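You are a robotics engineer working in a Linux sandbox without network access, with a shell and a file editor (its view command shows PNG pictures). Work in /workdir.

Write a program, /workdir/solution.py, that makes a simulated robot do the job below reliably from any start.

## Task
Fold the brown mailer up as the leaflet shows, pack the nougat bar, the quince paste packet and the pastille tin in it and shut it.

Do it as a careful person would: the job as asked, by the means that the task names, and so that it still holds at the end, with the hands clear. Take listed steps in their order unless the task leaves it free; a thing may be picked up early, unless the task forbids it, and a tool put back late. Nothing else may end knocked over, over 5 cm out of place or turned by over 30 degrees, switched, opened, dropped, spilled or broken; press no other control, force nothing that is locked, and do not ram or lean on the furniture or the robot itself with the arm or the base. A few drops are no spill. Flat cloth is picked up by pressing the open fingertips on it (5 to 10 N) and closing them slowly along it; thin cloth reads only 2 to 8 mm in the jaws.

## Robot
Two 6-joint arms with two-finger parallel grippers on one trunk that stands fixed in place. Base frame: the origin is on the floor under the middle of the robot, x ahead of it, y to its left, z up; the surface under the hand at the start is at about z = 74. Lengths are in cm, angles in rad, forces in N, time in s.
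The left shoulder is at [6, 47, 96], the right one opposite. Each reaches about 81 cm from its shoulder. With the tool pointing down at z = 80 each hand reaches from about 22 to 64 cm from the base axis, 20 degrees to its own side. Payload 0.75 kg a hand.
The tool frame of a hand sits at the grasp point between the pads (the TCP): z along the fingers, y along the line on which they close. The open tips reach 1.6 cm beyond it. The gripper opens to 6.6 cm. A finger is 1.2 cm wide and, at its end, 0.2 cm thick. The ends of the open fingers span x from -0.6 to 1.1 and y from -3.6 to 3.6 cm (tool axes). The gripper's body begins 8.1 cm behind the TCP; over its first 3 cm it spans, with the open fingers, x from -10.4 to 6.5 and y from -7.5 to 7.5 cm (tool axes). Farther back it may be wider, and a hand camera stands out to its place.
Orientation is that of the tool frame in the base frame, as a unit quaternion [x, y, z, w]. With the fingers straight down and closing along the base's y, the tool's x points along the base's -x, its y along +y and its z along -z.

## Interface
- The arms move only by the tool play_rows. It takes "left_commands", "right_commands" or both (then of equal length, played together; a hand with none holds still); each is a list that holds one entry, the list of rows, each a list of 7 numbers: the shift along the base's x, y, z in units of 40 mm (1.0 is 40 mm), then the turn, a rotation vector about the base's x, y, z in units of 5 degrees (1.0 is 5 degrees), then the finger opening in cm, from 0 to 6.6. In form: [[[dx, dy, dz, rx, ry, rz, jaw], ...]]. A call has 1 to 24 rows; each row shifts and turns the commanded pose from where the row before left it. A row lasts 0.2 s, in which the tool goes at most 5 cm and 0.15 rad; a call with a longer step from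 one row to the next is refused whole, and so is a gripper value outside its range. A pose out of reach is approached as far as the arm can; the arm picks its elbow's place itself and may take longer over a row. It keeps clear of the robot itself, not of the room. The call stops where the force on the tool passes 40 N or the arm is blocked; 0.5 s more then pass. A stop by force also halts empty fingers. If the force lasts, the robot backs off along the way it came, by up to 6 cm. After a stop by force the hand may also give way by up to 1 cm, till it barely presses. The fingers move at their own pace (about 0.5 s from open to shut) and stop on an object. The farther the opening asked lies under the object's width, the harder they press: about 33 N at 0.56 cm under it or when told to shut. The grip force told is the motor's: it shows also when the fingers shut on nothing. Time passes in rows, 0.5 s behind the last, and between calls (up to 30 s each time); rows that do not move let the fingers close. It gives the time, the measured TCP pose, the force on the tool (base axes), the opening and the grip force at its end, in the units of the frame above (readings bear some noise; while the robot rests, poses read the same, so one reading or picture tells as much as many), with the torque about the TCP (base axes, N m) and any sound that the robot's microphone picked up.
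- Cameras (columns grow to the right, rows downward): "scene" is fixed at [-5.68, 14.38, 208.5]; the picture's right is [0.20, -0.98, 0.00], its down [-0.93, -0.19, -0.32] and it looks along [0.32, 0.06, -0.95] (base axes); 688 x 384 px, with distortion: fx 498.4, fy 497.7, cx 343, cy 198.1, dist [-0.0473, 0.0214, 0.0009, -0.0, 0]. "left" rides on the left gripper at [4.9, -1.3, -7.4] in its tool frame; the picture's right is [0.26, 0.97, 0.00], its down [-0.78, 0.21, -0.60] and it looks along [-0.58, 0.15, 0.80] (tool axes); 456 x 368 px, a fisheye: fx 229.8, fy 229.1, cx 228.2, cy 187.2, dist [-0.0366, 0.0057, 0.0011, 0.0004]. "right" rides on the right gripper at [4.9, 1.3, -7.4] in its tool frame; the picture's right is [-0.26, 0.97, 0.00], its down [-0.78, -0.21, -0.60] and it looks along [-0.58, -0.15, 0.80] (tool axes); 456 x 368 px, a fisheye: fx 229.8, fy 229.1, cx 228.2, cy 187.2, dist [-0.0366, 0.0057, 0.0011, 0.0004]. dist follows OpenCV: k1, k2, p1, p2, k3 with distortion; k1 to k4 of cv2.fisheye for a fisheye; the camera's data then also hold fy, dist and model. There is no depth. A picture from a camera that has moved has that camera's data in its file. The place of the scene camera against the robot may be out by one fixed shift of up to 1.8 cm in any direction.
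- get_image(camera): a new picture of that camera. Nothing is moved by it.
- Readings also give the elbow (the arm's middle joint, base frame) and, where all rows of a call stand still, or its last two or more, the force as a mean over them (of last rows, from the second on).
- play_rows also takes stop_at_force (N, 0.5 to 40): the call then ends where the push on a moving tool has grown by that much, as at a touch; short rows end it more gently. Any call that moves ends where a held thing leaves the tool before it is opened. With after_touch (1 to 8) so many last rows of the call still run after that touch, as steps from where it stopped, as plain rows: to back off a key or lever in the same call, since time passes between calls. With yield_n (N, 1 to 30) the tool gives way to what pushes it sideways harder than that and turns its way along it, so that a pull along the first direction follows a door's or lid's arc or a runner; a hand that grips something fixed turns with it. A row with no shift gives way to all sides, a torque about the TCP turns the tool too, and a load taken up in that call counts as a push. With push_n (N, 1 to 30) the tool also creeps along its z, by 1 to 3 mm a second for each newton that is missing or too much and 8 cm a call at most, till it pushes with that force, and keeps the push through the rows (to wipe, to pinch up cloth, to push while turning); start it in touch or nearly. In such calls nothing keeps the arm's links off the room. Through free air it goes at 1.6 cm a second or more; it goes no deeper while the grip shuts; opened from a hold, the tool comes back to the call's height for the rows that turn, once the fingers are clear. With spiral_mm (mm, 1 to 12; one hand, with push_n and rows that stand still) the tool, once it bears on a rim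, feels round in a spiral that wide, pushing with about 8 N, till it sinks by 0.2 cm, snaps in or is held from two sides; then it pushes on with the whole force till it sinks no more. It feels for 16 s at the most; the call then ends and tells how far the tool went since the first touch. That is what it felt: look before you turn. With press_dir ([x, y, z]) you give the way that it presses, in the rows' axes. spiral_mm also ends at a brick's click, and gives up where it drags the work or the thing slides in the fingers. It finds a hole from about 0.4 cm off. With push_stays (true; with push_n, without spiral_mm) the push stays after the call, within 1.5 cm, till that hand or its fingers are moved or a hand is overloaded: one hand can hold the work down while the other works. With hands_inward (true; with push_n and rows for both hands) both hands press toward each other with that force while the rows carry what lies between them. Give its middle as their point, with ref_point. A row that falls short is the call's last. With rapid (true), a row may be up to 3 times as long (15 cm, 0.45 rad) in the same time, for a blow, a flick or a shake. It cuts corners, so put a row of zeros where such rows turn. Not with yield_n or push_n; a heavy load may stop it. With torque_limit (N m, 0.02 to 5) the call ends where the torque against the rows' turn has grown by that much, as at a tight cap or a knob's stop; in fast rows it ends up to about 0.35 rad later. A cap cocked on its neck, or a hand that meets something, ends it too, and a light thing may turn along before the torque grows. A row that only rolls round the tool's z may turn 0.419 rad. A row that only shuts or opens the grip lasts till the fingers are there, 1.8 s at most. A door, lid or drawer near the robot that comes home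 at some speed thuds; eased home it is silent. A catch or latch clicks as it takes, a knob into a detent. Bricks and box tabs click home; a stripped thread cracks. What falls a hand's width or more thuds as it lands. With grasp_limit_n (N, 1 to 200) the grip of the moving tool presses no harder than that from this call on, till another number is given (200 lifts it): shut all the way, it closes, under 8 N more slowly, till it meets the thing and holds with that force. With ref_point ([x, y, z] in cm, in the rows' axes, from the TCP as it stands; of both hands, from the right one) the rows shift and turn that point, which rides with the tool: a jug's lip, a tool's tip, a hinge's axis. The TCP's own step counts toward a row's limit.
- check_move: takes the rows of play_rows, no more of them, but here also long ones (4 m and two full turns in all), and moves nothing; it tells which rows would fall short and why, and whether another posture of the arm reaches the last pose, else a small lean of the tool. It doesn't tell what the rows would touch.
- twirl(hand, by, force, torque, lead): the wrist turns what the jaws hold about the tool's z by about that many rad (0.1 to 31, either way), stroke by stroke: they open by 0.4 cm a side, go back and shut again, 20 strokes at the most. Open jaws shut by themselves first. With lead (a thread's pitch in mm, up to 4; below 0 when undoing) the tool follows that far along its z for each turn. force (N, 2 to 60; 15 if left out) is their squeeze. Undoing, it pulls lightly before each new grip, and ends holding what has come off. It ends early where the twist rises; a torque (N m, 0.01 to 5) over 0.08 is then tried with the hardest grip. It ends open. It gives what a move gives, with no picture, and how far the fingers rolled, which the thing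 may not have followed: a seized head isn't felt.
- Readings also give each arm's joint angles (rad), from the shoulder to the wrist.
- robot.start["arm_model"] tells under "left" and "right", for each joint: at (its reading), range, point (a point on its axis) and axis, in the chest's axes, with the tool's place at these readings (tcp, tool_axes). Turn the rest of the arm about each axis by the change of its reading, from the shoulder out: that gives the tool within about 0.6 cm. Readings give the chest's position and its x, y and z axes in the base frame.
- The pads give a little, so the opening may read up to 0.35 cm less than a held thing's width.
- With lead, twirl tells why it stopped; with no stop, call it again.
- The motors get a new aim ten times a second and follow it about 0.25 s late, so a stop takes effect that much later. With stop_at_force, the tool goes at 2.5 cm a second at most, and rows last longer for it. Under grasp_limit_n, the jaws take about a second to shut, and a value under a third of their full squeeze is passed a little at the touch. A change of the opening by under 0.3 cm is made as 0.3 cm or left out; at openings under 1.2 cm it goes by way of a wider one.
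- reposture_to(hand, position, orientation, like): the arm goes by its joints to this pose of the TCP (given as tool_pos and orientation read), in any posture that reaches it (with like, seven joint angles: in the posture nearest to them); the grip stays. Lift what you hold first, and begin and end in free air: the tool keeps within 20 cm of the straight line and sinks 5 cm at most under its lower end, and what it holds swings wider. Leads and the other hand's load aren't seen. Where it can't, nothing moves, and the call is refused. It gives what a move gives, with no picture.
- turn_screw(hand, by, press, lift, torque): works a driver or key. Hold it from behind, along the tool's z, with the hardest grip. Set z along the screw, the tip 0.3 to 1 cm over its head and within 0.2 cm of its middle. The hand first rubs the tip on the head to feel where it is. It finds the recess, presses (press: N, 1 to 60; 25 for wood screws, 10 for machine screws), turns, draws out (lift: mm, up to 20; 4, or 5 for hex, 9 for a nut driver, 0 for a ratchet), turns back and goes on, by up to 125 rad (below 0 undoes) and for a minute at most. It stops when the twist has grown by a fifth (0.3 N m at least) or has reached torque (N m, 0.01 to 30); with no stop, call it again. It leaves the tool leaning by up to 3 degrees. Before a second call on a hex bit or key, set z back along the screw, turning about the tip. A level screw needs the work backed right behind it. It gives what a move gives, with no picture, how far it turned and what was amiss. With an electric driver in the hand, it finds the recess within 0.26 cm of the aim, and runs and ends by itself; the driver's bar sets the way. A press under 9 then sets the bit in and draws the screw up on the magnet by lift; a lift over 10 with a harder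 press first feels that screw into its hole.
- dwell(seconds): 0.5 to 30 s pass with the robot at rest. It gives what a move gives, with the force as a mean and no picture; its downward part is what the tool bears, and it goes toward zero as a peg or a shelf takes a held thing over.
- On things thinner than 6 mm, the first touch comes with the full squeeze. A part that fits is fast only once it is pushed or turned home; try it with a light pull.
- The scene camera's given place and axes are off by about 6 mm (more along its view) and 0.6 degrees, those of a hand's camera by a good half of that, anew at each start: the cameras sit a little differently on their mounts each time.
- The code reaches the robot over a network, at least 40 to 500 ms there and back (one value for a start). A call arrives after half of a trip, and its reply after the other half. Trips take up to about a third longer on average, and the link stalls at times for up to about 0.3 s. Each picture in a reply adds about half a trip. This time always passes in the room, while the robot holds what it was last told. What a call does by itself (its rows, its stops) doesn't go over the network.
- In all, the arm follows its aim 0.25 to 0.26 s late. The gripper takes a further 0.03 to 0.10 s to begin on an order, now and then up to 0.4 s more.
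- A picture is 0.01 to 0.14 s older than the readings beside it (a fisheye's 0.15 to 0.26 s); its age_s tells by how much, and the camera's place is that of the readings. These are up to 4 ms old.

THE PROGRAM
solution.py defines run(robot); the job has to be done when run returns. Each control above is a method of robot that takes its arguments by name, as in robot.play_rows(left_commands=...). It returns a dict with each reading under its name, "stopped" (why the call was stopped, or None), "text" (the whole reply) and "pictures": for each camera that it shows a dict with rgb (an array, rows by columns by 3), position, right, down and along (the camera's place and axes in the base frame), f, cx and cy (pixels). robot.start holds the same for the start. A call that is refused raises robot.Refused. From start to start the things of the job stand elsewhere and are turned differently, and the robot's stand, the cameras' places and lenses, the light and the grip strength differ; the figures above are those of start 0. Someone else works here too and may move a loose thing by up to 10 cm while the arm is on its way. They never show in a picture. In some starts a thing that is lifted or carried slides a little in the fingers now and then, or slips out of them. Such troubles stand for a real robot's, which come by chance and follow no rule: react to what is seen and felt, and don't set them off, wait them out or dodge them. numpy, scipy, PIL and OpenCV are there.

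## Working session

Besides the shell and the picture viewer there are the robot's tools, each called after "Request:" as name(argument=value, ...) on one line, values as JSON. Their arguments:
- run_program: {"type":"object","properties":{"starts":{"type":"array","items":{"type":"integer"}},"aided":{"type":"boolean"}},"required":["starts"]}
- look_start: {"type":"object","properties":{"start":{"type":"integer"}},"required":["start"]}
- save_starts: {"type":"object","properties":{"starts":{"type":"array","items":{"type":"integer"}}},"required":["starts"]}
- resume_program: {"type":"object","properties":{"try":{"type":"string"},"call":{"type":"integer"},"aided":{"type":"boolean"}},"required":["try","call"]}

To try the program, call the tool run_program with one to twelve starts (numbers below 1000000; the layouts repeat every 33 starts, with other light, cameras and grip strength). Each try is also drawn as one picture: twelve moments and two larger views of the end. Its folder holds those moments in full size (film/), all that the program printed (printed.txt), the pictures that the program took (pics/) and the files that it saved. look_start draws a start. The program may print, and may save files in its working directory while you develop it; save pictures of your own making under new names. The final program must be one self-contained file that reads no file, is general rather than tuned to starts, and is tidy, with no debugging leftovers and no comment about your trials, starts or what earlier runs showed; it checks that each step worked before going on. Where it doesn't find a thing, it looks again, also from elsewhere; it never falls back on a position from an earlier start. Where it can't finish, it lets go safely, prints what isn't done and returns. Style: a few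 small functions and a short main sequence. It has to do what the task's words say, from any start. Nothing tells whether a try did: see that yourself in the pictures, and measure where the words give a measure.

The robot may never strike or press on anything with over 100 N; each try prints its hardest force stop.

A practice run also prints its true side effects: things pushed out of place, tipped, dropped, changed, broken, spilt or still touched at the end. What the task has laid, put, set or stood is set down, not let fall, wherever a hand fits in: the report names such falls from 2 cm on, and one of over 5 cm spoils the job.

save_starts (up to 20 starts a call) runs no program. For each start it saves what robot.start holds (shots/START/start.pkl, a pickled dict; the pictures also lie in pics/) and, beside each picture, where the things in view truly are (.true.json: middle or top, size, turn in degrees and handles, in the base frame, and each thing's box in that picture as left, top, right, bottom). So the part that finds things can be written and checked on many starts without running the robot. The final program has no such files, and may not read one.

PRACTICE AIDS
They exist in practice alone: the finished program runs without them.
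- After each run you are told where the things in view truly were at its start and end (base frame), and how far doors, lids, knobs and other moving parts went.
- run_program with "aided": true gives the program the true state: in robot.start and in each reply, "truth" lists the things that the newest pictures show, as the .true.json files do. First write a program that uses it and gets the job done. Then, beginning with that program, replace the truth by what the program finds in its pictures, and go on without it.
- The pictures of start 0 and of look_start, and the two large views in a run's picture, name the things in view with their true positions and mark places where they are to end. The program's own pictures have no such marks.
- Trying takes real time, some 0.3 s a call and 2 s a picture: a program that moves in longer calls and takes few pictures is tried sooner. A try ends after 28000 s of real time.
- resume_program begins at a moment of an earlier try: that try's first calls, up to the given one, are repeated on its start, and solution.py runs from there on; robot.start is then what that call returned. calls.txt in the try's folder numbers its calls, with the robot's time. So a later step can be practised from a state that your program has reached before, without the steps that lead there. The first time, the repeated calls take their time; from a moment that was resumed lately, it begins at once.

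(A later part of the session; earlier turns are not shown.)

```bash
cd /workdir; cat parts; wc -l motion.py vision.py hands.py steps.py dev.py exp.py; cat mk.py; cat motion.py
```

```text
motion.py vision.py hands.py steps.py dev.py exp.py
  240 motion.py
  378 vision.py
  175 hands.py
  677 steps.py
   76 dev.py
   23 exp.py
 1569 total
"""python mk.py [RUN STEP] [to=STEP] [NAME=val]: write solution.py (dev build), to be resumed from that run's mark"""
import sys,pickle,base64,zlib
a=[x for x in sys.argv[1:] if '=' not in x]; kw=dict(x.split('=') for x in sys.argv[1:] if '=' in x)
name=kw.pop('as',a[1] if a else None)
src='\n\n'.join(open(p).read() for p in open('parts').read().split())+f"\nLAST={kw.pop('to',None)!r}\n"+''.join(f'{k}={v}\n' for k,v in kw.items())
if a:
    m=pickle.load(open(f'runs/{a[0]}/marks.pkl','rb'))[a[1]]; print('resume at call',m['job']['calls'],'t',m['job']['t'])
    src+=f"RESUME={name!r},pickle.loads(zlib.decompress(base64.b64decode({base64.b64encode(zlib.compress(pickle.dumps(m)))!r})))\n"
open('solution.py','w').write(src)
import re
from collections import namedtuple
from contextlib import suppress
from itertools import zip_longest

import numpy as np
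import cv2
from scipy.optimize import least_squares
from scipy.spatial.transform import Rotation as Rot

X, Y, Z = np.eye(3)
HANDS = ('left', 'right')
JOINTS = [0, 1, 3, 4, 5, 6]                 # the readings list one joint that is fixed
TIP = np.array([0.4, 0.0, 1.55])            # middle of the fingers' ends, in tool axes
SLACK = np.array([0.003, 0.016, 0.008, 0.002, 0.005, 0.002])   # lag of each joint by friction, rad
STIFF = np.array([350, 265, 227, 60, 60, 30]) * 100            # of each joint, N cm per rad
BULK = np.array([(-0.8, 7.5, -9.7), (-0.8, -7.5, -9.7), (-10.8, 0, -9.7), (6.1, 0, -9.7)])   # the gripper's body, from TIP


class Failed(Exception):
    pass


def unit(v):
    return np.asarray(v, float) / np.linalg.norm(v)


def turn(axis, deg):
    return cv2.Rodrigues(unit(axis) * np.radians(deg))[0]


def frame(z, y):
    z = unit(z)
    y = unit(y - z * np.dot(y, z))
    return np.column_stack([np.cross(y, z), y, z])


def rotvec(R):
    return Rot.from_matrix(R).as_rotvec()


class Arm:
    """Kinematics of one arm, and what it was last told."""

    def __init__(self, start, hand):
        model, chest = start['arm_model'][hand], np.array(start['chest position'])
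        self.q0 = np.array(model['at'])[JOINTS]
        self.range = np.array(model['range'])[JOINTS]
        self.points = np.array(model['point'])[JOINTS] + chest
        self.axes = np.array([unit(model['axis'][j]) for j in JOINTS])
        self.cross = [np.cross(np.eye(3), a) for a in self.axes]
        self.R0 = Rot.from_matrix(np.array(model['tool_axes']).T).as_matrix()
        self.tip0 = np.array(model['tcp']) + chest + self.R0 @ TIP
        self.hand = hand
        self.zero = np.zeros(6)             # true joint angles less their readings
        self.caution = 0                    # cm more to keep off the stand, once the arm has been stopped there
        self.read(start)
        self.forget()

    def read(self, reply):
        R = Rot.from_quat(reply[self.hand + '_orientation']).as_matrix()
        q = np.array(reply[self.hand + '_joint angles'])[JOINTS]
        self.q = self.ik(reply[self.hand + '_tool_pos'] + R @ TIP, R, q)[0] if abs(q[4]) > 0.3 else q
        self.opening = reply[self.hand + '_opening']
        self.force = np.array(reply[self.hand + '_force'])

    def fk(self, q):
        R, t, points, axes = np.eye(3), np.zeros(3), [], []
        for a, K, p, d in zip(self.axes, self.cross, self.points, q - self.q0):
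            points.append(R @ p + t)
            axes.append(R @ a)
            step = np.eye(3) + np.sin(d) * K + (1 - np.cos(d)) * K @ K
            t, R = t + R @ (p - step @ p), R @ step
        tip, axes = R @ self.tip0 + t, np.array(axes)
        return tip, R @ self.R0, np.vstack([np.cross(axes, tip - np.array(points)).T, axes.T])

    def ik(self, tip, R, q):
        for _ in range(60):
            p, S, J = self.fk(q)
            miss = np.r_[tip - p, 20 * rotvec(R @ S.T)]
            if np.abs(miss).max() < 2e-3:
                break
            J[3:] *= 20
            d = np.linalg.solve(J.T @ J + 0.05 * np.eye(6), J.T @ miss)
            q = q + d * min(1, 0.3 / np.abs(d).max())
        return q, np.abs(miss).max()

    def posture(self, tip, R):
        """Joint angles for a pose, with the wrist bent the usual way; None if it is out of reach."""
        for roll, spin in ((0, 0), (0, 2), (0, -2), (1.5, -1), (-1.5, 1)):
            q, miss = self.ik(tip, R, np.array([0.8 if self.hand == 'right' else -0.8, 0.5, 1.3, roll, 1.2, spin]))
            if q[4] < 0:
                q = q * [1, 1, 1, 1, -1, 1] + [0, 0, 0, np.pi, 0, np.pi]
            q = (q + np.pi) % (2 * np.pi) - np.pi
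            if miss < 0.1 and self.allows(q, 0.03):
                return q
        return None

    def fits(self, tip, R):
        """Whether a pose is within reach, off the wrist's dead point and clear of the robot's stand."""
        if any(x - self.caution < (20 if abs(y) > 33 else 17.5 if z < 85 else 14.5) for x, y, z in tip + BULK @ R.T):
            return False
        q = self.posture(tip, R)
        return q is not None and q[4] > 0.25 and self.allows(q, 0.07)

    def allows(self, q, margin=0):
        return np.all(q - self.zero > self.range[:, 0] + margin) and np.all(q - self.zero < self.range[:, 1] - margin)

    def pose(self):
        return self.fk(self.q + self.zero)[:2]

    def forget(self):
        """Take the command to lie where the arm is, as it does at the start and after a stop."""
        self.told = self.goal = self.turned = self.q    # the command, the same less friction, and where it last turned
        self.way = np.zeros(6)
        self.aim = (*self.pose(), min(6.6, self.opening), np.zeros(3))

    def settle(self):
        """In free air the readings tell where the command lies."""
        sliding = np.abs(self.goal - self.turned) > 0.01
        self.told = self.q + np.where(sliding, SLACK * self.way, np.clip(self.told - self.q, -SLACK, SLACK))
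        self.goal = self.q

    def solve(self, poses):
        """Joint readings for these true poses, plus what the soft joints give under each push."""
        q, goals = self.q + self.zero, []
        for tip, R, _, push in poses:
            q, miss = self.ik(tip, R, q)
            if miss > 0.3 or not self.allows(q):
                raise Failed(f'the {self.hand} hand cannot reach {np.round(tip)}')
            goals.append(q - self.zero + push @ self.fk(q)[2][:3] / STIFF)
        return goals

    def rows(self, goals, poses):
        """Rows that lead the rubbing joints through these goals."""
        rows, (p0, R0, _) = [], self.fk(self.told)
        for goal, pose in zip(goals, poses):
            change = goal - self.goal
            moved = (np.abs(change) > 0.003) | (change * self.way > 0)
            self.turned = np.where(moved & (change * self.way <= 0), self.goal, self.turned)
            self.way, self.goal = np.where(moved, np.sign(change), self.way), np.where(moved, goal, self.goal)
            self.told, self.aim = goal + SLACK * self.way, pose
            p, R, _ = self.fk(self.told)
            shift, spin = (p - R @ TIP) - (p0 - R0 @ TIP), rotvec(R @ R0.T)
            cut = min(1, 4.9 / (np.linalg.norm(shift) + 1e-9), 0.148 / (np.linalg.norm(spin) + 1e-9))
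            rows.append([float(v) for v in (*shift * cut / 4, *np.degrees(spin) * cut / 5, np.clip(pose[2], 0, 6.6))])
            R1 = Rot.from_rotvec(spin * cut).as_matrix() @ R0
            p0, R0 = p0 - R0 @ TIP + shift * cut + R1 @ TIP, R1
        self.told = self.ik(p0, R0, self.told)[0]
        return rows


def spread(paths, step, angle):
    """Cut the hands' paths into common steps."""
    n = max(map(len, paths.values()))
    paths = {h: p + [p[-1]] * (n - len(p)) for h, p in paths.items()}
    out = {h: [] for h in paths}
    for k in range(1, n):
        legs = {h: (p[k - 1], p[k], rotvec(p[k][1] @ p[k - 1][1].T)) for h, p in paths.items()}
        size = max(max(np.linalg.norm(b[0] - a[0]) / step, np.linalg.norm(w) / angle, np.linalg.norm(b[3] - a[3]) / 6)
                   for a, b, w in legs.values())
        for t in np.linspace(0, 1, 1 + max(1, int(size + 0.999)))[1:]:
            for h, (a, b, w) in legs.items():
                tip, jaw, push = (a[i] + (b[i] - a[i]) * t for i in (0, 2, 3))
                out[h].append((tip, Rot.from_rotvec(w * t).as_matrix() @ a[1], jaw, push))
    return out


class Body:
    """Both arms, moved by the true poses of their fingertips."""

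    def __init__(self, robot):
        self.robot = robot
        self.arm = {h: Arm(robot.start, h) for h in HANDS}
        self.heard = ''

    def note(self, reply):
        for hand, arm in self.arm.items():
            arm.read(reply)
            if re.search(hand + " hand out of reach.*robot's body", reply['text']):
                arm.caution = min(3, arm.caution + 1)
        self.heard += reply['text']

    def move(self, paths, step=2.5, angle=0.11, rest=0, free=False, may_stop=False, **options):
        """Take each hand through its waypoints (tip, R, jaw, push); None or a missing item stays as it was."""
        full = {h: [self.arm[h].aim] for h in paths}
        for h, path in paths.items():
            for point in path:
                full[h].append(tuple(a if b is None else b for a, b in zip_longest(full[h][-1], point)))
        poses = {h: p + p[-1:] * rest for h, p in spread(full, step, angle).items()}
        goals = {h: self.arm[h].solve(p) for h, p in poses.items()}
        k = 0
        while k < len(next(iter(poses.values()))):
            rows = {h + '_commands': [self.arm[h].rows(goals[h][k:k + 24], poses[h][k:k + 24])] for h in paths}
            reply = self.robot.play_rows(**rows, **options)
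            self.note(reply)
            stop = reply['stopped'] or 'out of reach' * ('out of reach' in reply['text'])
            if stop:
                self.regain(paths, HANDS if reply['stopped'] else paths)
            if stop: print('  STOP', stop[:90])  #dev
            if slip := re.search(r'row (\d+).*left the tool', stop):    # card slides through the fingers all the time
                k += int(slip[1])
            elif not stop:
                k += 24
            elif may_stop:
                return
            else:
                raise Failed(f'a move was stopped: {stop}')
        for h in paths if free else ():
            self.arm[h].settle()

    def regain(self, moving, cancelled):
        """A stop cancels the commands of both hands: give an idle hand its push back."""
        pushes = {h: [self.arm[h].aim] for h in cancelled if h not in moving and self.arm[h].aim[3].any()}
        for hand in cancelled:
            self.arm[hand].forget()
        if pushes:
            self.move(pushes, may_stop=True)

    def grip(self, hand, jaw, **options):
        """Move the fingers alone. With the wrist bent under a load the robot reports a stop, which does no harm."""
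        self.move({hand: [(None, None, jaw)]}, may_stop=True, **options)
        self.arm[hand].aim = (*self.arm[hand].aim[:2], jaw, self.arm[hand].aim[3])

    def travel(self, paths, **options):
        """A quick move through free air."""
        self.move({h: self.swing(h, *path[0][:3]) + path[1:] for h, path in paths.items()},
                  step=4, angle=0.14, rest=1, free=True, **options)

    def swing(self, hand, tip, R, jaw):
        """Waypoints to a pose by way of the joints, so that the wrist turns the way it can."""
        arm = self.arm[hand]
        q0, q1 = arm.q + arm.zero, arm.posture(tip, R)
        if q1 is None:
            raise Failed(f'the {hand} hand cannot reach {np.round(tip)}')
        path = []
        for t in np.linspace(0, 1, int(np.abs(q1 - q0).max() / 0.1) + 2)[1:]:
            p, S, _ = arm.fk(q0 + t * (q1 - q0))
            path.append((np.r_[p[:2], max(p[2], arm.aim[0][2] * (1 - t) + tip[2] * t)], S, jaw))
        return path
```

```bash
cd /workdir; cat hands.py; cat exp.py
```

```text
SIDE = {'left': -1, 'right': 1}
OTHER = {'left': 'right', 'right': 'left'}
WATCH = np.array([18.5, -1, 15])            # where a hand waits, in the mailer's frame


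def pose(x, y, yaw):
    return np.array([x, y, TABLE, yaw])


NEAR = pose(33.5, -0.5, -90)                # poses of the mailer at which both hands reach what they work on
FAR = pose(38.7, 1, -93)

# What depends on the side of the leaflet: the hand that has room at a wing; the mailer's poses for creasing the left
# flap, creasing that wing and folding the back; the most that y - x is on the table; and places out of the blank's way.
Site = namedtuple('Site', 'lead flap wing back edge parking')
SITES = {
    'left': Site('right', pose(31.5, -0.3, -98), pose(31.5, -0.3, -98), FAR, np.inf,
                 ((48.5, -23), (42, 42), (31, 42), (42, 53), (31, 53))),
    'right': Site('left', pose(30, -2.5, -122), pose(31.5, 0.3, -82), pose(38.7, -1, -87), -23.5,
                  ((42, -46), (32, -53), (44, -55), (30, -40)))}


def tool(lean, tilt, eye=-Y):
    """Tool axes: the fingers lean `tilt` degrees off the vertical toward `lean`, the camera is on the side `eye`."""
    z = unit([*lean, 0]) * np.sin(np.radians(tilt)) - Z * np.cos(np.radians(tilt))
    return frame(z, np.cross(z, eye))


def polar(r, deg):
    return r * np.array([np.cos(np.radians(deg)), np.sin(np.radians(deg))])


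def apart(p, q):
    return np.hypot(p[0] - q[0], p[1] - q[1])


def finger(point, R, jaw, side):
    """The waypoint that puts the tip of the finger toward `side` on a point."""
    return np.asarray(point, float) - R[:, 1] * np.sign(R[:, 1] @ side) * jaw / 2, R, jaw


def placed(hand, path, at):
    """Waypoints in the base frame for a mailer at this pose. They are given for the right hand, and mirrored for the left."""
    B, out = turn(Z, at[3]) * [SIDE[hand], 1, 1], []
    for p, R, jaw, push in (tuple(w) + (None,) * (4 - len(w)) for w in path):
        out.append((None if p is None else at[:3] + B @ p,
                    None if R is None else B @ R * [1, SIDE[hand], 1], jaw, None if push is None else B @ push))
    return out


class Hands(Body):
    """Moves and looks in the mailer's frame."""

    def __init__(self, robot):
        super().__init__(robot)
        self.x = unknown()                  # the mailer's pose and creases, and the offsets of joints and cameras
        self.tint = {camera: grey(picture) for camera, picture in robot.start['pictures'].items()}
        self.site = None                    # how the table is laid out
        self.latched = []                   # the sides whose walls are finished
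        self.again = 0                      # how often the step in hand has been tried before

    def axes(self, hand):
        return turn(Z, self.x['pose'][3]) * [SIDE[hand], 1, 1]

    def at(self, hand):
        return (self.arm[hand].pose()[0] - self.x['pose'][:3]) @ self.axes(hand)

    def go(self, hand, *path, **how):
        self.move({hand: placed(hand, path, self.x['pose'])}, **how)

    def fly(self, hand, *path):
        self.travel({hand: placed(hand, path, self.x['pose'])})

    def wait(self, seconds):
        self.note(self.robot.dwell(seconds=seconds))

    def view(self, camera):
        reply = self.robot.get_image(camera=camera)
        self.heard += reply['text']
        return View(camera, reply['pictures'][camera], self.arm.get(camera), self.tint[camera])

    def look(self, *hands, now={}, offsets=(0,)):
        """Find the mailer again, from above and with these hands' cameras."""
        x, support = locate([self.view(camera) for camera in ('scene', *hands)], self.x, now, offsets)
        if support < 100 + 60 * len(hands):
            raise Failed('the mailer is not where it should be')
        self.x = x

    def survey(self, now={}):
        """Take the free hands off the work and look at it; if it is not there, search from higher up."""
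        free = [h for h in HANDS if not self.holds(h)]
        try:
            self.away(*free)
            self.look(*free, now=now)
        except Failed:
            self.back_off()
            self.hover(36, 26)
            self.look(*HANDS, now=now, offsets=[(x, y, 0, yaw) for x in (-9, 0, 9) for y in (-12, 0, 12) for yaw in (-30, 0, 30)])
            self.away(*HANDS)
            self.look(*HANDS, now=now)

    def calibrate(self):
        """Find the flat blank, and from pictures of it the offsets of the joints and the cameras; gives the pictures."""
        for higher in (0, 3, 6):
            x, views = dict(self.x), []
            for point, R in (((13, -3, 12), tool((-1, 0), 5)), ((17, 6, 7), tool((-1, 0), 40)),
                             ((14, 0, 10), tool((-1, 0.5), 15, X))):
                self.travel({h: placed(h, [(np.add(point, higher), R, 6.6)], pose(31.5, -0.3, -98)) for h in HANDS})
                views += [self.view(h) for h in HANDS]
            above = self.view('scene')
            for hand in HANDS:
                x[hand + ' mount'] = camera_mount([v for v in views if v.name == hand])
            x['pose'] = find_blank([above, *views], x)
            x, support = fit(views, x, {'pose': [2, 2, 0.001, 4], 'left joints': 0.03, 'right joints': 0.03},
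                             (30, 20, 12, 6, 3, 2.5))
            print('  calibrate', support)  #dev
            if support > 500:
                break
        else:
            raise Failed('the blank is not to be seen')
        for hand, arm in self.arm.items():
            arm.zero = x[hand + ' joints']
            arm.aim = arm.pose() + arm.aim[2:]
        self.x, _ = fit([above], x, {'scene': [1.3, 1.3, 1.3, 0.01, 0.01, 0.01]}, (16, 10, 6, 3, 2.5))
        return [above, *views]

    def hold(self, hand, u, v, R, force):
        """Press the card on the table with the shut fingers, and keep it so."""
        self.fly(hand, ((u, v, 10), R, 0), ((u, v, 3),))
        self.go(hand, ((u, v, 0.4),), (None, None, None, -force * Z), step=1.2)

    def holds(self, hand):
        return self.arm[hand].aim[3].any()

    def check_pinch(self, hand, what, least=0.1):
        if not least < self.arm[hand].opening < 1.6:
            raise Failed(f'the {hand} hand has not got the {what}')

    def let_go(self, hand, jaw=4):
        """Open a pinch and draw the fingers off along themselves."""
        self.go(hand, (None, None, None, 0 * Z), may_stop=True)
        self.grip(hand, jaw, grasp_limit_n=200, rest=1)
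        tip, R = self.arm[hand].aim[:2]
        self.move({hand: [(tip - 8 * R[:, 2],)]}, free=True)

    def back_off(self):
        """Free both hands from whatever they were at."""
        for hand, arm in self.arm.items():
            with suppress(Failed):
                if arm.opening < 6 or self.at(hand)[2] < 12:
                    self.let_go(hand, 0 if arm.opening <= 0.1 else 5.5 if arm.opening < 0.7 else min(6.6, arm.opening + 2.5))

    def away(self, *hands):
        """Lift hands off the work, and take them to their own sides, from where their cameras see the mailer."""
        lifts = {}
        for hand in hands:
            tip, out = self.arm[hand].aim[0], self.axes(hand)[:, 0]
            if tip[2] < TABLE + 13 or self.holds(hand):
                lifts[hand] = [(None, None, None, 0 * Z), (tip + 0.3 * out + 1.5 * Z,), (tip + 2 * out + max(2, TABLE + 14 - tip[2]) * Z,)]
        with suppress(Failed):
            if lifts:
                self.move(lifts, free=True)
        within = np.clip(self.x['pose'], pose(30, -9, -105), pose(42, 16, -75))
        paths = {h: placed(h, [(WATCH, tool((-1, 0), 22), 6.6)], within) for h in hands}
        if paths := {h: path for h, path in paths.items() if np.linalg.norm(self.arm[h].aim[0] - path[0][0]) > 2}:
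            self.travel(paths)

    def hover(self, x, y, hands=HANDS, eye=(-1, 0, 0)):
        """Take hands high up to their own sides, where they are in nobody's way and see much of the table."""
        flip = {h: np.array([1, -SIDE[h], 1]) for h in hands}
        self.travel({h: [(flip[h] * (x, y, TABLE + 24), tool((0, SIDE[h]), 12, flip[h] * eye), 6.6)] for h in hands})

    def make_way(self, hand):
        """Take the other hand aside, so that this one has the table to itself."""
        self.hover(34, 36, [OTHER[hand]], (1, 0.4, 0))
class Job(devify(Hands)):
    bias=np.zeros(4); seed=0; said={}
    def look(s,*cams,now={},**kw):
        k=len(s.shots); prior=dict(s.x); t=None
        try: super().look(*cams,now=now,**kw)
        except Failed: print('  NOLOOK'); raise
        finally:
            if not LOCAL: s.looks.append(dict(shots=list(range(k,len(s.shots))),prior=prior,now=now,bias=s.bias,t=s.t,pose=s.pose(),ang=s.ang(),post=dict(s.x)))
        d=(s.x['pose']-s.pose()-s.bias)[[0,1,3]]; A=s.ang()
        off={SHORT[k]:f'{s.x[k]:.0f}/{A[k]:.0f}' for k in A if abs(s.x[k]-A[k])>(6 if k in now or abs(A[k])>25 else 10) and not(k.split()[0] in s.latched and 'wing' not in k) and (k in now or abs(s.x[k]-prior[k])>.1 or abs(A[k]-s.__dict__.setdefault('told',{}).get(k,999))>4)}; s.__dict__.setdefault('told',{}).update({k:A[k] for k in A if SHORT[k] in off})
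        if not A: print('  saw',s.x['pose'][[0,1,3]].round(1),*(f'{SHORT[k]}={s.x[k]:.0f}' for k in CREASES if abs(s.x[k]-prior[k])>3))
        elif off or (abs(d)>(.5,.5,2)).any(): print('  MISLOOK',d.round(1),*(f'{k}={v}' for k,v in off.items()))
    def calibrate(b):
        V=super().calibrate(); b.bias = b.x['pose'] - b.pose(); print('calib', b.x['pose'], b.bias, np.degrees(b.x['left joints']), np.degrees(b.x['right joints'])); return V
    def state_of(s,tag,h,peek=False):
        s.said={k:v for k,v in s.said.items() if h+' wall top' not in k and h+' inner' not in k}; s.show(f'{tag} {s.arm[h].opening} z{s.at(h)[2]:.1f}',h,peek,peek)
    def log(s,tag,hand,edge,out,snap=False):
        a=s.arm[hand]; R=s.axes(hand).T@a.pose()[1]; y=R[:,1]*np.sign(R[:,1]@out); o=s.at(hand)+y*a.opening/2-edge
        print('  ',tag,'jaw',a.opening,'out %.2f z %.2f'%(o@out,o[2]),'F',(a.force@s.axes(hand)).round(),s.state())
        if snap and LOCAL: s.robot.snap(tag)
STEPS=list(zip('place sides front back right left pack flaps shut'.split(),STAGES.values()))
def run(robot): play(Job,robot,STEPS)
if LOCAL: leaflet_side=lambda *a:'right' if robot_start%33 in(1,4,10,30) else 'left'
```

```bash
cd /workdir; sed -n 1,340p steps.py
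```

```text
FLAT = {**dict.fromkeys(CREASES, 0.0), 'pose': np.zeros(4)}


def ramp(a, *knots):
    """Interpolate in a table whose first column is a."""
    return [np.interp(a, [k[0] for k in knots], column) for column in list(zip(*knots))[1:]]


def riding(panel, point, R, angles):
    """Where a point and axes given on the flat blank go when the creases take these angles."""
    S, t = fold({**FLAT, **angles})[panel]
    return S @ point + t, S @ R


def achieve(b, what, step, hand, least={}, now={}, tries=3):
    """Repeat a step till it ends well and the creases are found beyond `least`; `now` is where it should leave them."""
    for b.again in range(tries):
        print('--', what, b.again, round(b.t))  #dev
        try:
            step(b, hand)
            fault = None
        except Failed as why:
            fault = why
            b.show('fault', hand, peek=True)  #dev
            b.back_off()
        b.survey(now)
        b.show('out', hand)  #dev
        if not fault and all(b.x[name] > angle for name, angle in least.items()):
            return
        print(f'{what}: {fault or "not far enough"}')
    raise Failed(f'could not {what}')


def glimpse(b, name):
    """A good as the camera that shows it best finds it, or None."""
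    found = [find_good(b.view(camera), b.x, name) for camera in ('scene', *HANDS)]
    return min(filter(None, found), key=lambda f: f[2], default=None)


def seek(b, name):
    """A good's middle and turn; if no camera shows it, the hands look from above the table."""
    for spot in (None, (36, 28), (44, 14), (28, 20), (30, 46)):
        if spot:
            b.hover(*spot)
        if found := glimpse(b, name):
            return found[:2]
    raise Failed(f'the {name} is not to be seen')


def choose_grip(b, *places):
    """A hand, and its axes at each place (middle, turn), for holding a good across its width as upright as can be."""
    for tilt in (0, 12, -12, 25, -25, 40, -40):
        for hand in sorted(HANDS, key=lambda h: SIDE[h] * places[0][0][1]):
            options = [[R for R in (turn(Z, yaw + flip) @ tool((1, 0), tilt, X) for flip in (0, 180))
                        if all(b.arm[hand].fits(np.r_[middle[:2], z], R) for z in (max(middle[2], TABLE + 0.4), TABLE + 15))]
                       for middle, yaw in places]
            if all(options):
                return hand, *(min(Rs, key=lambda R: np.abs((middle + BULK @ R.T)[:, 0] - 38).max())
                               for Rs, (middle, _) in zip(options, places))
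    return None


def pick_up(b, name, middle, turned, goal, yaw):
    """Close in on a good and grip it; gives the hand, and its axes for the goal."""
    for leeway in (1, 1, 1.5, 2.5):
        middle = np.r_[middle[:2], TABLE + 0.45]
        if not (grip := choose_grip(b, (middle, turned), (goal, yaw))):
            break
        hand, R, S = grip
        b.make_way(hand)
        b.travel({hand: [(middle + 14.5 * Z, R, 6.6), (middle + 8 * Z,)]})
        seen = find_good(b.view(hand), b.x, name)
        print('  good', name, hand, middle[:2], round(turned), seen and (seen[0][:2], round(seen[1]), round(float(seen[2]), 1)), b.truth.get(name, {}).get('centre'), b.truth.get(name, {}).get('yaw'))  #dev
        if seen and seen[2] < leeway and apart(seen[0], middle) < 3 and abs(off := (seen[1] - turned + 90) % 180 - 90) < 12:
            middle[:2] = seen[0][:2]
            b.move({hand: [(middle + 4 * Z, turn(Z, off) @ R), (middle,)]}, step=1.5, rest=1, stop_at_force=25)
            b.grip(hand, 0, grasp_limit_n=7, rest=4)
            b.show(f'gripped {b.arm[hand].opening}', hand)  #dev
            b.move({hand: [(middle + 2 * Z,), (middle + 9.5 * Z,), (np.minimum(middle + 9.5 * Z, (48, 99, 99)),)]}, free=True)
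            return hand, S
        b.move({hand: [(middle + 14.5 * Z,)]}, free=True)
        middle, turned = seen[:2] if seen else seek(b, name)
    raise Failed(f'the {name} could not be taken where it lies')


def set_down(b, name, goal, hand, R):
    """Bring a good to a goal, low and, once the box stands, from the side; tells whether the fingers kept it."""
    arm, goal, above = b.arm[hand], goal + 0.55 * Z, np.r_[goal[:2], TABLE + 10]
    if arm.opening > 1:
        b.travel({hand: [(above - 21 * SIDE[hand] * Y * bool(b.latched), R, 0)]})
    if arm.opening > 1:
        b.move({hand: [(above,)]}, rest=1, free=True)
    if held := arm.opening > 1:
        b.move({hand: [(goal + 2.5 * Z,), (goal,)]}, step=1.5, rest=1, may_stop=True)
    b.grip(hand, GOODS[name][1] + 0.9, grasp_limit_n=200, rest=1)
    b.show(f'set {held} {b.truth.get(name, {}).get("centre")} {goal}', hand)  #dev
    b.move({hand: [(np.r_[arm.aim[0][:2], TABLE + 15],)]}, free=True)
    return held


def leaning(b, hand, tip):
    """The waypoint that puts the shut fingertips on a point, leaning as the reach asks."""
    out = (tip - b.arm[hand].points[0])[:2]
    return tip, tool(out, *ramp(np.linalg.norm(out), (28, -20), (44, 0), (56, 20), (70, 39)), -X), 0


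def draw_along(b, tracks, force):
    """Press the fingertips down at the start of their tracks and draw them along; gives where they got to."""
    paths = {h: [leaning(b, h, tip) for tip in track] for h, track in tracks.items()}
    b.travel({h: [(p[0][0] + 8 * Z, p[0][1], 0), (p[0][0] + 2 * Z,)] for h, p in paths.items()})
    b.move({h: [(p[0][0] + 0.6 * Z,), p[0], (*p[0], -force * Z), *((*w, 3.5 * unit(p[-1][0] - p[0][0]) - force * Z) for w in p)]
            for h, p in paths.items()}, step=1.5, rest=1, may_stop=True)
    tips = {h: b.arm[h].pose()[0] for h in paths}
    b.move({h: [(p, None, None, 0 * Z), (p + 2 * Z,), (p + 10 * Z, None, 6.6)] for h, p in tips.items()}, free=True, may_stop=True)
    return tips


def nudge(b, middle, deeper):
    """Slide a good that is too far or too near for a grip, with a light touch on its top."""
    hand = min(HANDS, key=lambda h: apart(middle, b.arm[h].points[0]))
    way = (b.arm[hand].points[0] - middle) * (1, 1, 0)
    way, height = (way - 56.5 * unit(way), 0.35) if np.linalg.norm(way) > 58 else (9 * X, 0.1)
    top = np.r_[middle[:2], TABLE + THICK + height - deeper]
    b.make_way(hand)
    draw_along(b, {hand: np.linspace(top, top + way, 18)}, 4)


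def carry(b, name, goal, yaw):
    """Take a good to a goal, by way of the middle if no one hand reaches both; fetch it again if it gets lost."""
    relay = np.array([41, 0, TABLE + CARD])
    for attempt in range(9):
        middle, turned = seek(b, name)
        if apart(middle, goal) < (5 if b.latched else 2.5):
            return
        stop = next((p for p in [goal] + [relay] * (not b.latched) if choose_grip(b, (middle, turned), (p, yaw))), None)
        try:
            if stop is None:
                nudge(b, middle, 0.2 * min(attempt, 4))
                b.show(f'nudged {b.truth.get(name, {}).get("centre")}', 'left', peek=True)  #dev
            elif not set_down(b, name, stop, *pick_up(b, name, middle, turned, stop, yaw)):
                print(f'the {name} is not in the fingers')
            elif stop is goal and not ((seen := glimpse(b, name)) and seen[2] < 1 and apart(seen[0], goal) > 9):
                return
        except Failed as why:
            print(why)
            b.back_off()
    raise Failed(f'could not carry the {name}')


def clear_room(b):
    """Move the goods that lie where the blank is to go to free places, the nearest one first."""
    places = {name: seek(b, name)[0] for name in GOODS}
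    for name in sorted(GOODS, key=lambda n: places[n][0]):
        if abs(places[name][1]) < 29:
            spot = min(b.site.parking, key=lambda s: apart(s, places[name]) + 100 * sum(apart(s, p) < 9 for n, p in places.items() if n != name))
            places[name] = np.array([*spot, TABLE])
            carry(b, name, places[name], 0)


SPOTS = ('outer', 14, 0), ('outer', 11, 0), ('back ear', 12, 9), ('wing', 11, 18.5), ('inner', 19, 0), ('front ear', 12, -9)


def drag(b, goal):
    """Slide the blank toward a pose, with a fingertip on a flat panel on each side of it."""
    def track(hand, panel, u, v):
        tips = [p[:3] + turn(Z, p[3]) @ (SIDE[hand] * u, v, 0.4) for p in poses]
        flat = fold(b.x)[f'{hand} {panel}'][0][2, 2] > 0.99
        if flat and all(p[1] - p[0] < b.site.edge and b.arm[hand].fits(*leaning(b, hand, p)[:2]) for p in tips[::5]):
            return tips

    for share in (1.08, 0.75, 0.5, 0.25):
        poses = np.linspace(b.x['pose'], b.x['pose'] + share * (goal - b.x['pose']), 6)
        tracks = {h: next(filter(None, (track(h, *spot) for spot in SPOTS)), None) for h in HANDS}
        if all(tracks.values()):
            break
    else:
        raise Failed('the blank is out of reach')
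    print('  drag', share, [((t[0] - poses[0, :3]) @ b.axes(h))[:2].round() for h, t in tracks.items()], b.x['pose'])  #dev
    b.away(*filter(b.holds, HANDS))
    tips = draw_along(b, tracks, 6)
    b.x['pose'] = poses[np.argmin([sum(apart(tracks[h][k], tips[h]) for h in HANDS) for k in range(6)])]
    b.look(*HANDS)


def slide(b, goal):
    """Slide the box to a pose by a finished side wall."""
    hand = b.latched[0]
    steady(b, hand)
    b.go(hand, (None, None, None, 0 * Z))
    b.x['pose'] = goal
    b.go(hand, ((9, -0.5, 3), ASTRIDE), step=1.5, rest=1)
    b.let_go(hand)
    b.survey()


def shift(b, goal):
    """Bring the mailer to a pose."""
    for _ in range(2 if b.latched else 6):
        if np.all(np.abs(b.x['pose'] - goal) < (0.8, 1.2, 1, 2.5)):
            return
        (slide if b.latched else drag)(b, goal)
    if np.any(np.abs(b.x['pose'] - goal) > (2, 3, 1, 6)):
        raise Failed('the mailer does not slide into place')


def lay_out(b, _):
    """Make room, and bring the blank to where both hands reach it."""
    clear_room(b)
    b.survey()
    shift(b, b.site.flap)
    b.calibrate()


def lift_edge(b, hand, panel, edge, out, lean, top, squeeze, press, slide=0.5):
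    """Crease a flat panel: one fingertip presses at the crease, the other nips the free edge, and the hand rolls up.

    The jaws stay wide only with the panel between them; it then keeps about 0.4 of the roll."""
    arm, out = b.arm[hand], np.array([*out, 0.0])
    edge, axis = np.array([*edge, 0.55 * np.sin(np.radians(lean))]), np.cross(out, Z)
    along = axis * np.sign(axis @ (-1, 1, 0))
    R = tool(along[:2], lean, -along)

    def outer(d, z, a):
        return finger(edge + d * out + z * Z, turn(axis, a) @ R, 6.6, out)

    def rolled(a):
        eased = np.interp(a, (6, top), (1, min(1, 20 / press)))
        return *finger(edge - 6.6 * out + CARD * Z, turn(axis, a) @ R, 6.3, -out)[:2], 4, eased * push

    b.away(OTHER[hand])
    b.fly(hand, outer(1, 6, -5), outer(0.7, 1.5, -5))
    b.look(hand)
    b.go(hand, outer(0.7, 0.8, -6), outer(0.7, 0, -6), (None, None, None, -2 * Z), outer(-slide, 0, -5), step=0.5, grasp_limit_n=squeeze)
    edge += out * min(0, (b.at(hand) - outer(0, 0, -5)[0]) @ out)
    b.go(hand, (*outer(-0.3, 0, -3), -9 * Z), (None, None, 6.2), angle=0.03, rest=2)
    b.log('shut', hand, edge, out)  #dev
    push = -np.clip(9 + press - arm.force[2], 4, 24) * Z
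    b.go(hand, (None, None, None, push), *map(rolled, (0, 1.5, 3, 6, top)), angle=0.05, may_stop=True)
    b.log(f'top {squeeze} {press}', hand, edge, out, True)  #dev
    b.x[panel] = 0.41 * np.degrees(np.arcsin(abs(arm.pose()[1][2, 1]))) * (arm.opening > 4.8)
    if b.x[panel]:
        b.go(hand, (None, None, None, 0.5 * push), may_stop=True)
        b.grip(hand, 6.6, grasp_limit_n=200)
    p = b.at(hand)
    b.go(hand, (None, None, None, 0 * Z), (p + 0.2 * out + 0.5 * Z,), may_stop=True)
    if press > 22:                          # card clings to a fingertip that has pressed so hard
        b.hold(OTHER[hand], 4, 1, tool((-1, 0), 38), 16)
    b.go(hand, (p + 0.5 * out + 2 * Z,), (p + 2 * out + 6 * Z, None, 6.6), free=True, grasp_limit_n=200)
    b.away(hand)
    b.away(OTHER[hand])


def crease_flap(b, hand):
    shift(b, b.site.flap if hand == 'left' else FAR)
    lift_edge(b, hand, hand + ' inner', (22.92, 0), (1, 0), 8, 44, *((5, 20), (6, 21), (4, 18))[b.again % 3])


def crease_wing(b, hand):
    shift(b, b.site.wing)
    lift_edge(b, hand, hand + ' wing', (13.9, 18.3), (1, 0), 36, 36, *((4, 18), (6, 21), (5, 18))[b.again % 3])


def crease_front(b, hand):
    shift(b, FAR)
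    lift_edge(b, hand, 'front', (6, -12.1), (0, -1), 30, 42, *((12, 26), (14, 26), (12, 23), (16, 28))[b.again % 4], 0.8)


def fold_front(b, hand):
    """Get a finger under the front wall and fold it far over, so that it springs back to upright."""
    def behind(a):
        r, low, tilt, jaw = ramp(a, (8, 6.1, 0.3, 8, 6.6), (20, 6.1, 1.2, 8, 6.6), (45, 6.2, 1.3, 8, 6.6), (70, 5.6, 0.3, 10, 5),
                                 (110, 5, 0, 15, 3), (150, 5.3, 0, 15, 2.2))
        p = polar(r, a) + polar(CARD / 2, a - 90) - (0, low)
        return finger((3.5, -5.65 - p[0], p[1] + CARD / 2), turn(Y, 27) @ tool((0, 1), tilt, X), jaw, -Y)

    if b.x['front'] < 30:
        achieve(b, 'crease the front wall', crease_front, hand, {'front': 10}, tries=8)
    shift(b, FAR)
    b.hold(OTHER[hand], -0.3, 2.6, tool((-1, 0), 38), 20)
    start = 8 if b.x['front'] < 45 else b.x['front'] - 20
    p, R, jaw = behind(start)
    b.fly(hand, (p + (0, -1.1, 7), R, jaw), (p + (0, -1.1, 1.5),))
    b.go(hand, (p - 1.1 * Y,), *map(behind, np.linspace(start, 95, 8)), step=1.2)
    b.show('front 95', hand, peek=True)  #dev
    b.go(hand, *map(behind, np.linspace(95, 153, 6)), (None, None, None, (0, 2.5, -5)), step=1, rest=3, may_stop=True)
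    b.show('front max', hand, peek=True)  #dev
    b.wait(14)
    b.go(hand, (None, None, None, 0 * Z), *map(behind, (130, 105, 80)), step=2)
    b.away(*HANDS)


GRIP = np.array([10.2, 16.3, CARD / 2]), turn(Z, 10) @ tool((-1, 0), 90)    # on the wing


def carried(back, lid, wing):
    return riding('right wing', *GRIP, {'back': back, 'lid': lid, 'right wing': wing})


def take_wing(b, hand):
    """Pinch a wing, which stands a little off the table or, after a try that fell short, in the air."""
    p, R = carried(0, 0, 40)

    def under(u, z):
        return finger((u, p[1] + (u - p[0]) * R[1, 2] / R[0, 2], z), R, 6.6, X)

    if b.x['back'] < 12:
        b.fly(hand, under(15.4, 4), under(14.9, 1.6))
        b.go(hand, under(14.6, 0.5), under(13.2, 0.5), under(p[0] + 0.6, 0.9), step=0.9)
        b.go(hand, (p, R, 0), step=0.7, rest=2)
    else:
        p, R = carried(b.x['back'], b.x['lid'], max(25, b.x[hand + ' wing']))
        b.fly(hand, (p - 7 * R[:, 2], R, 6))
        b.go(hand, (p,), step=1.5)
        b.grip(hand, 0, rest=2)
    b.show(f'pinch {b.arm[hand].opening}', hand)  #dev
    b.check_pinch(hand, 'wing')


def fold_back(b, hand):
    """Carry the lid forward by its wing, which folds the back wall far over."""
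    if b.again and b.x['back'] < 12:
        achieve(b, 'crease a wing', crease_wing, hand, {hand + ' wing': 9}, tries=6)
    shift(b, b.site.back)
    b.hold(OTHER[hand], -3, -2.2, tool((-0.6, 1), 15, Y), 22)
    b.look(hand)
    take_wing(b, hand)
    knots = (0, 0, 40), (50, 0, 28), (68, 0, 20), (88, -8, -15), (107, -36, 3), (136, -82, 10)
    b.go(hand, *[carried(a, *ramp(a, *knots)) for a in np.linspace(max(0, b.x['back']), 136, 15)],
         (None, None, None, (0, -2, -6)), step=1.5, rest=3, may_stop=True)
    b.show('back max', hand, peek=True)  #dev
    b.wait(12)
    b.go(hand, (*carried(120, -72, 10), None, 0 * Z), carried(104, -58, 10), carried(88, -42, 10), step=2)
    b.let_go(hand, 4.5)
    b.away(*HANDS)


ASTRIDE = tool((0, 1), 22)                  # one finger on each side of a side wall


def steady(b, hand):
```

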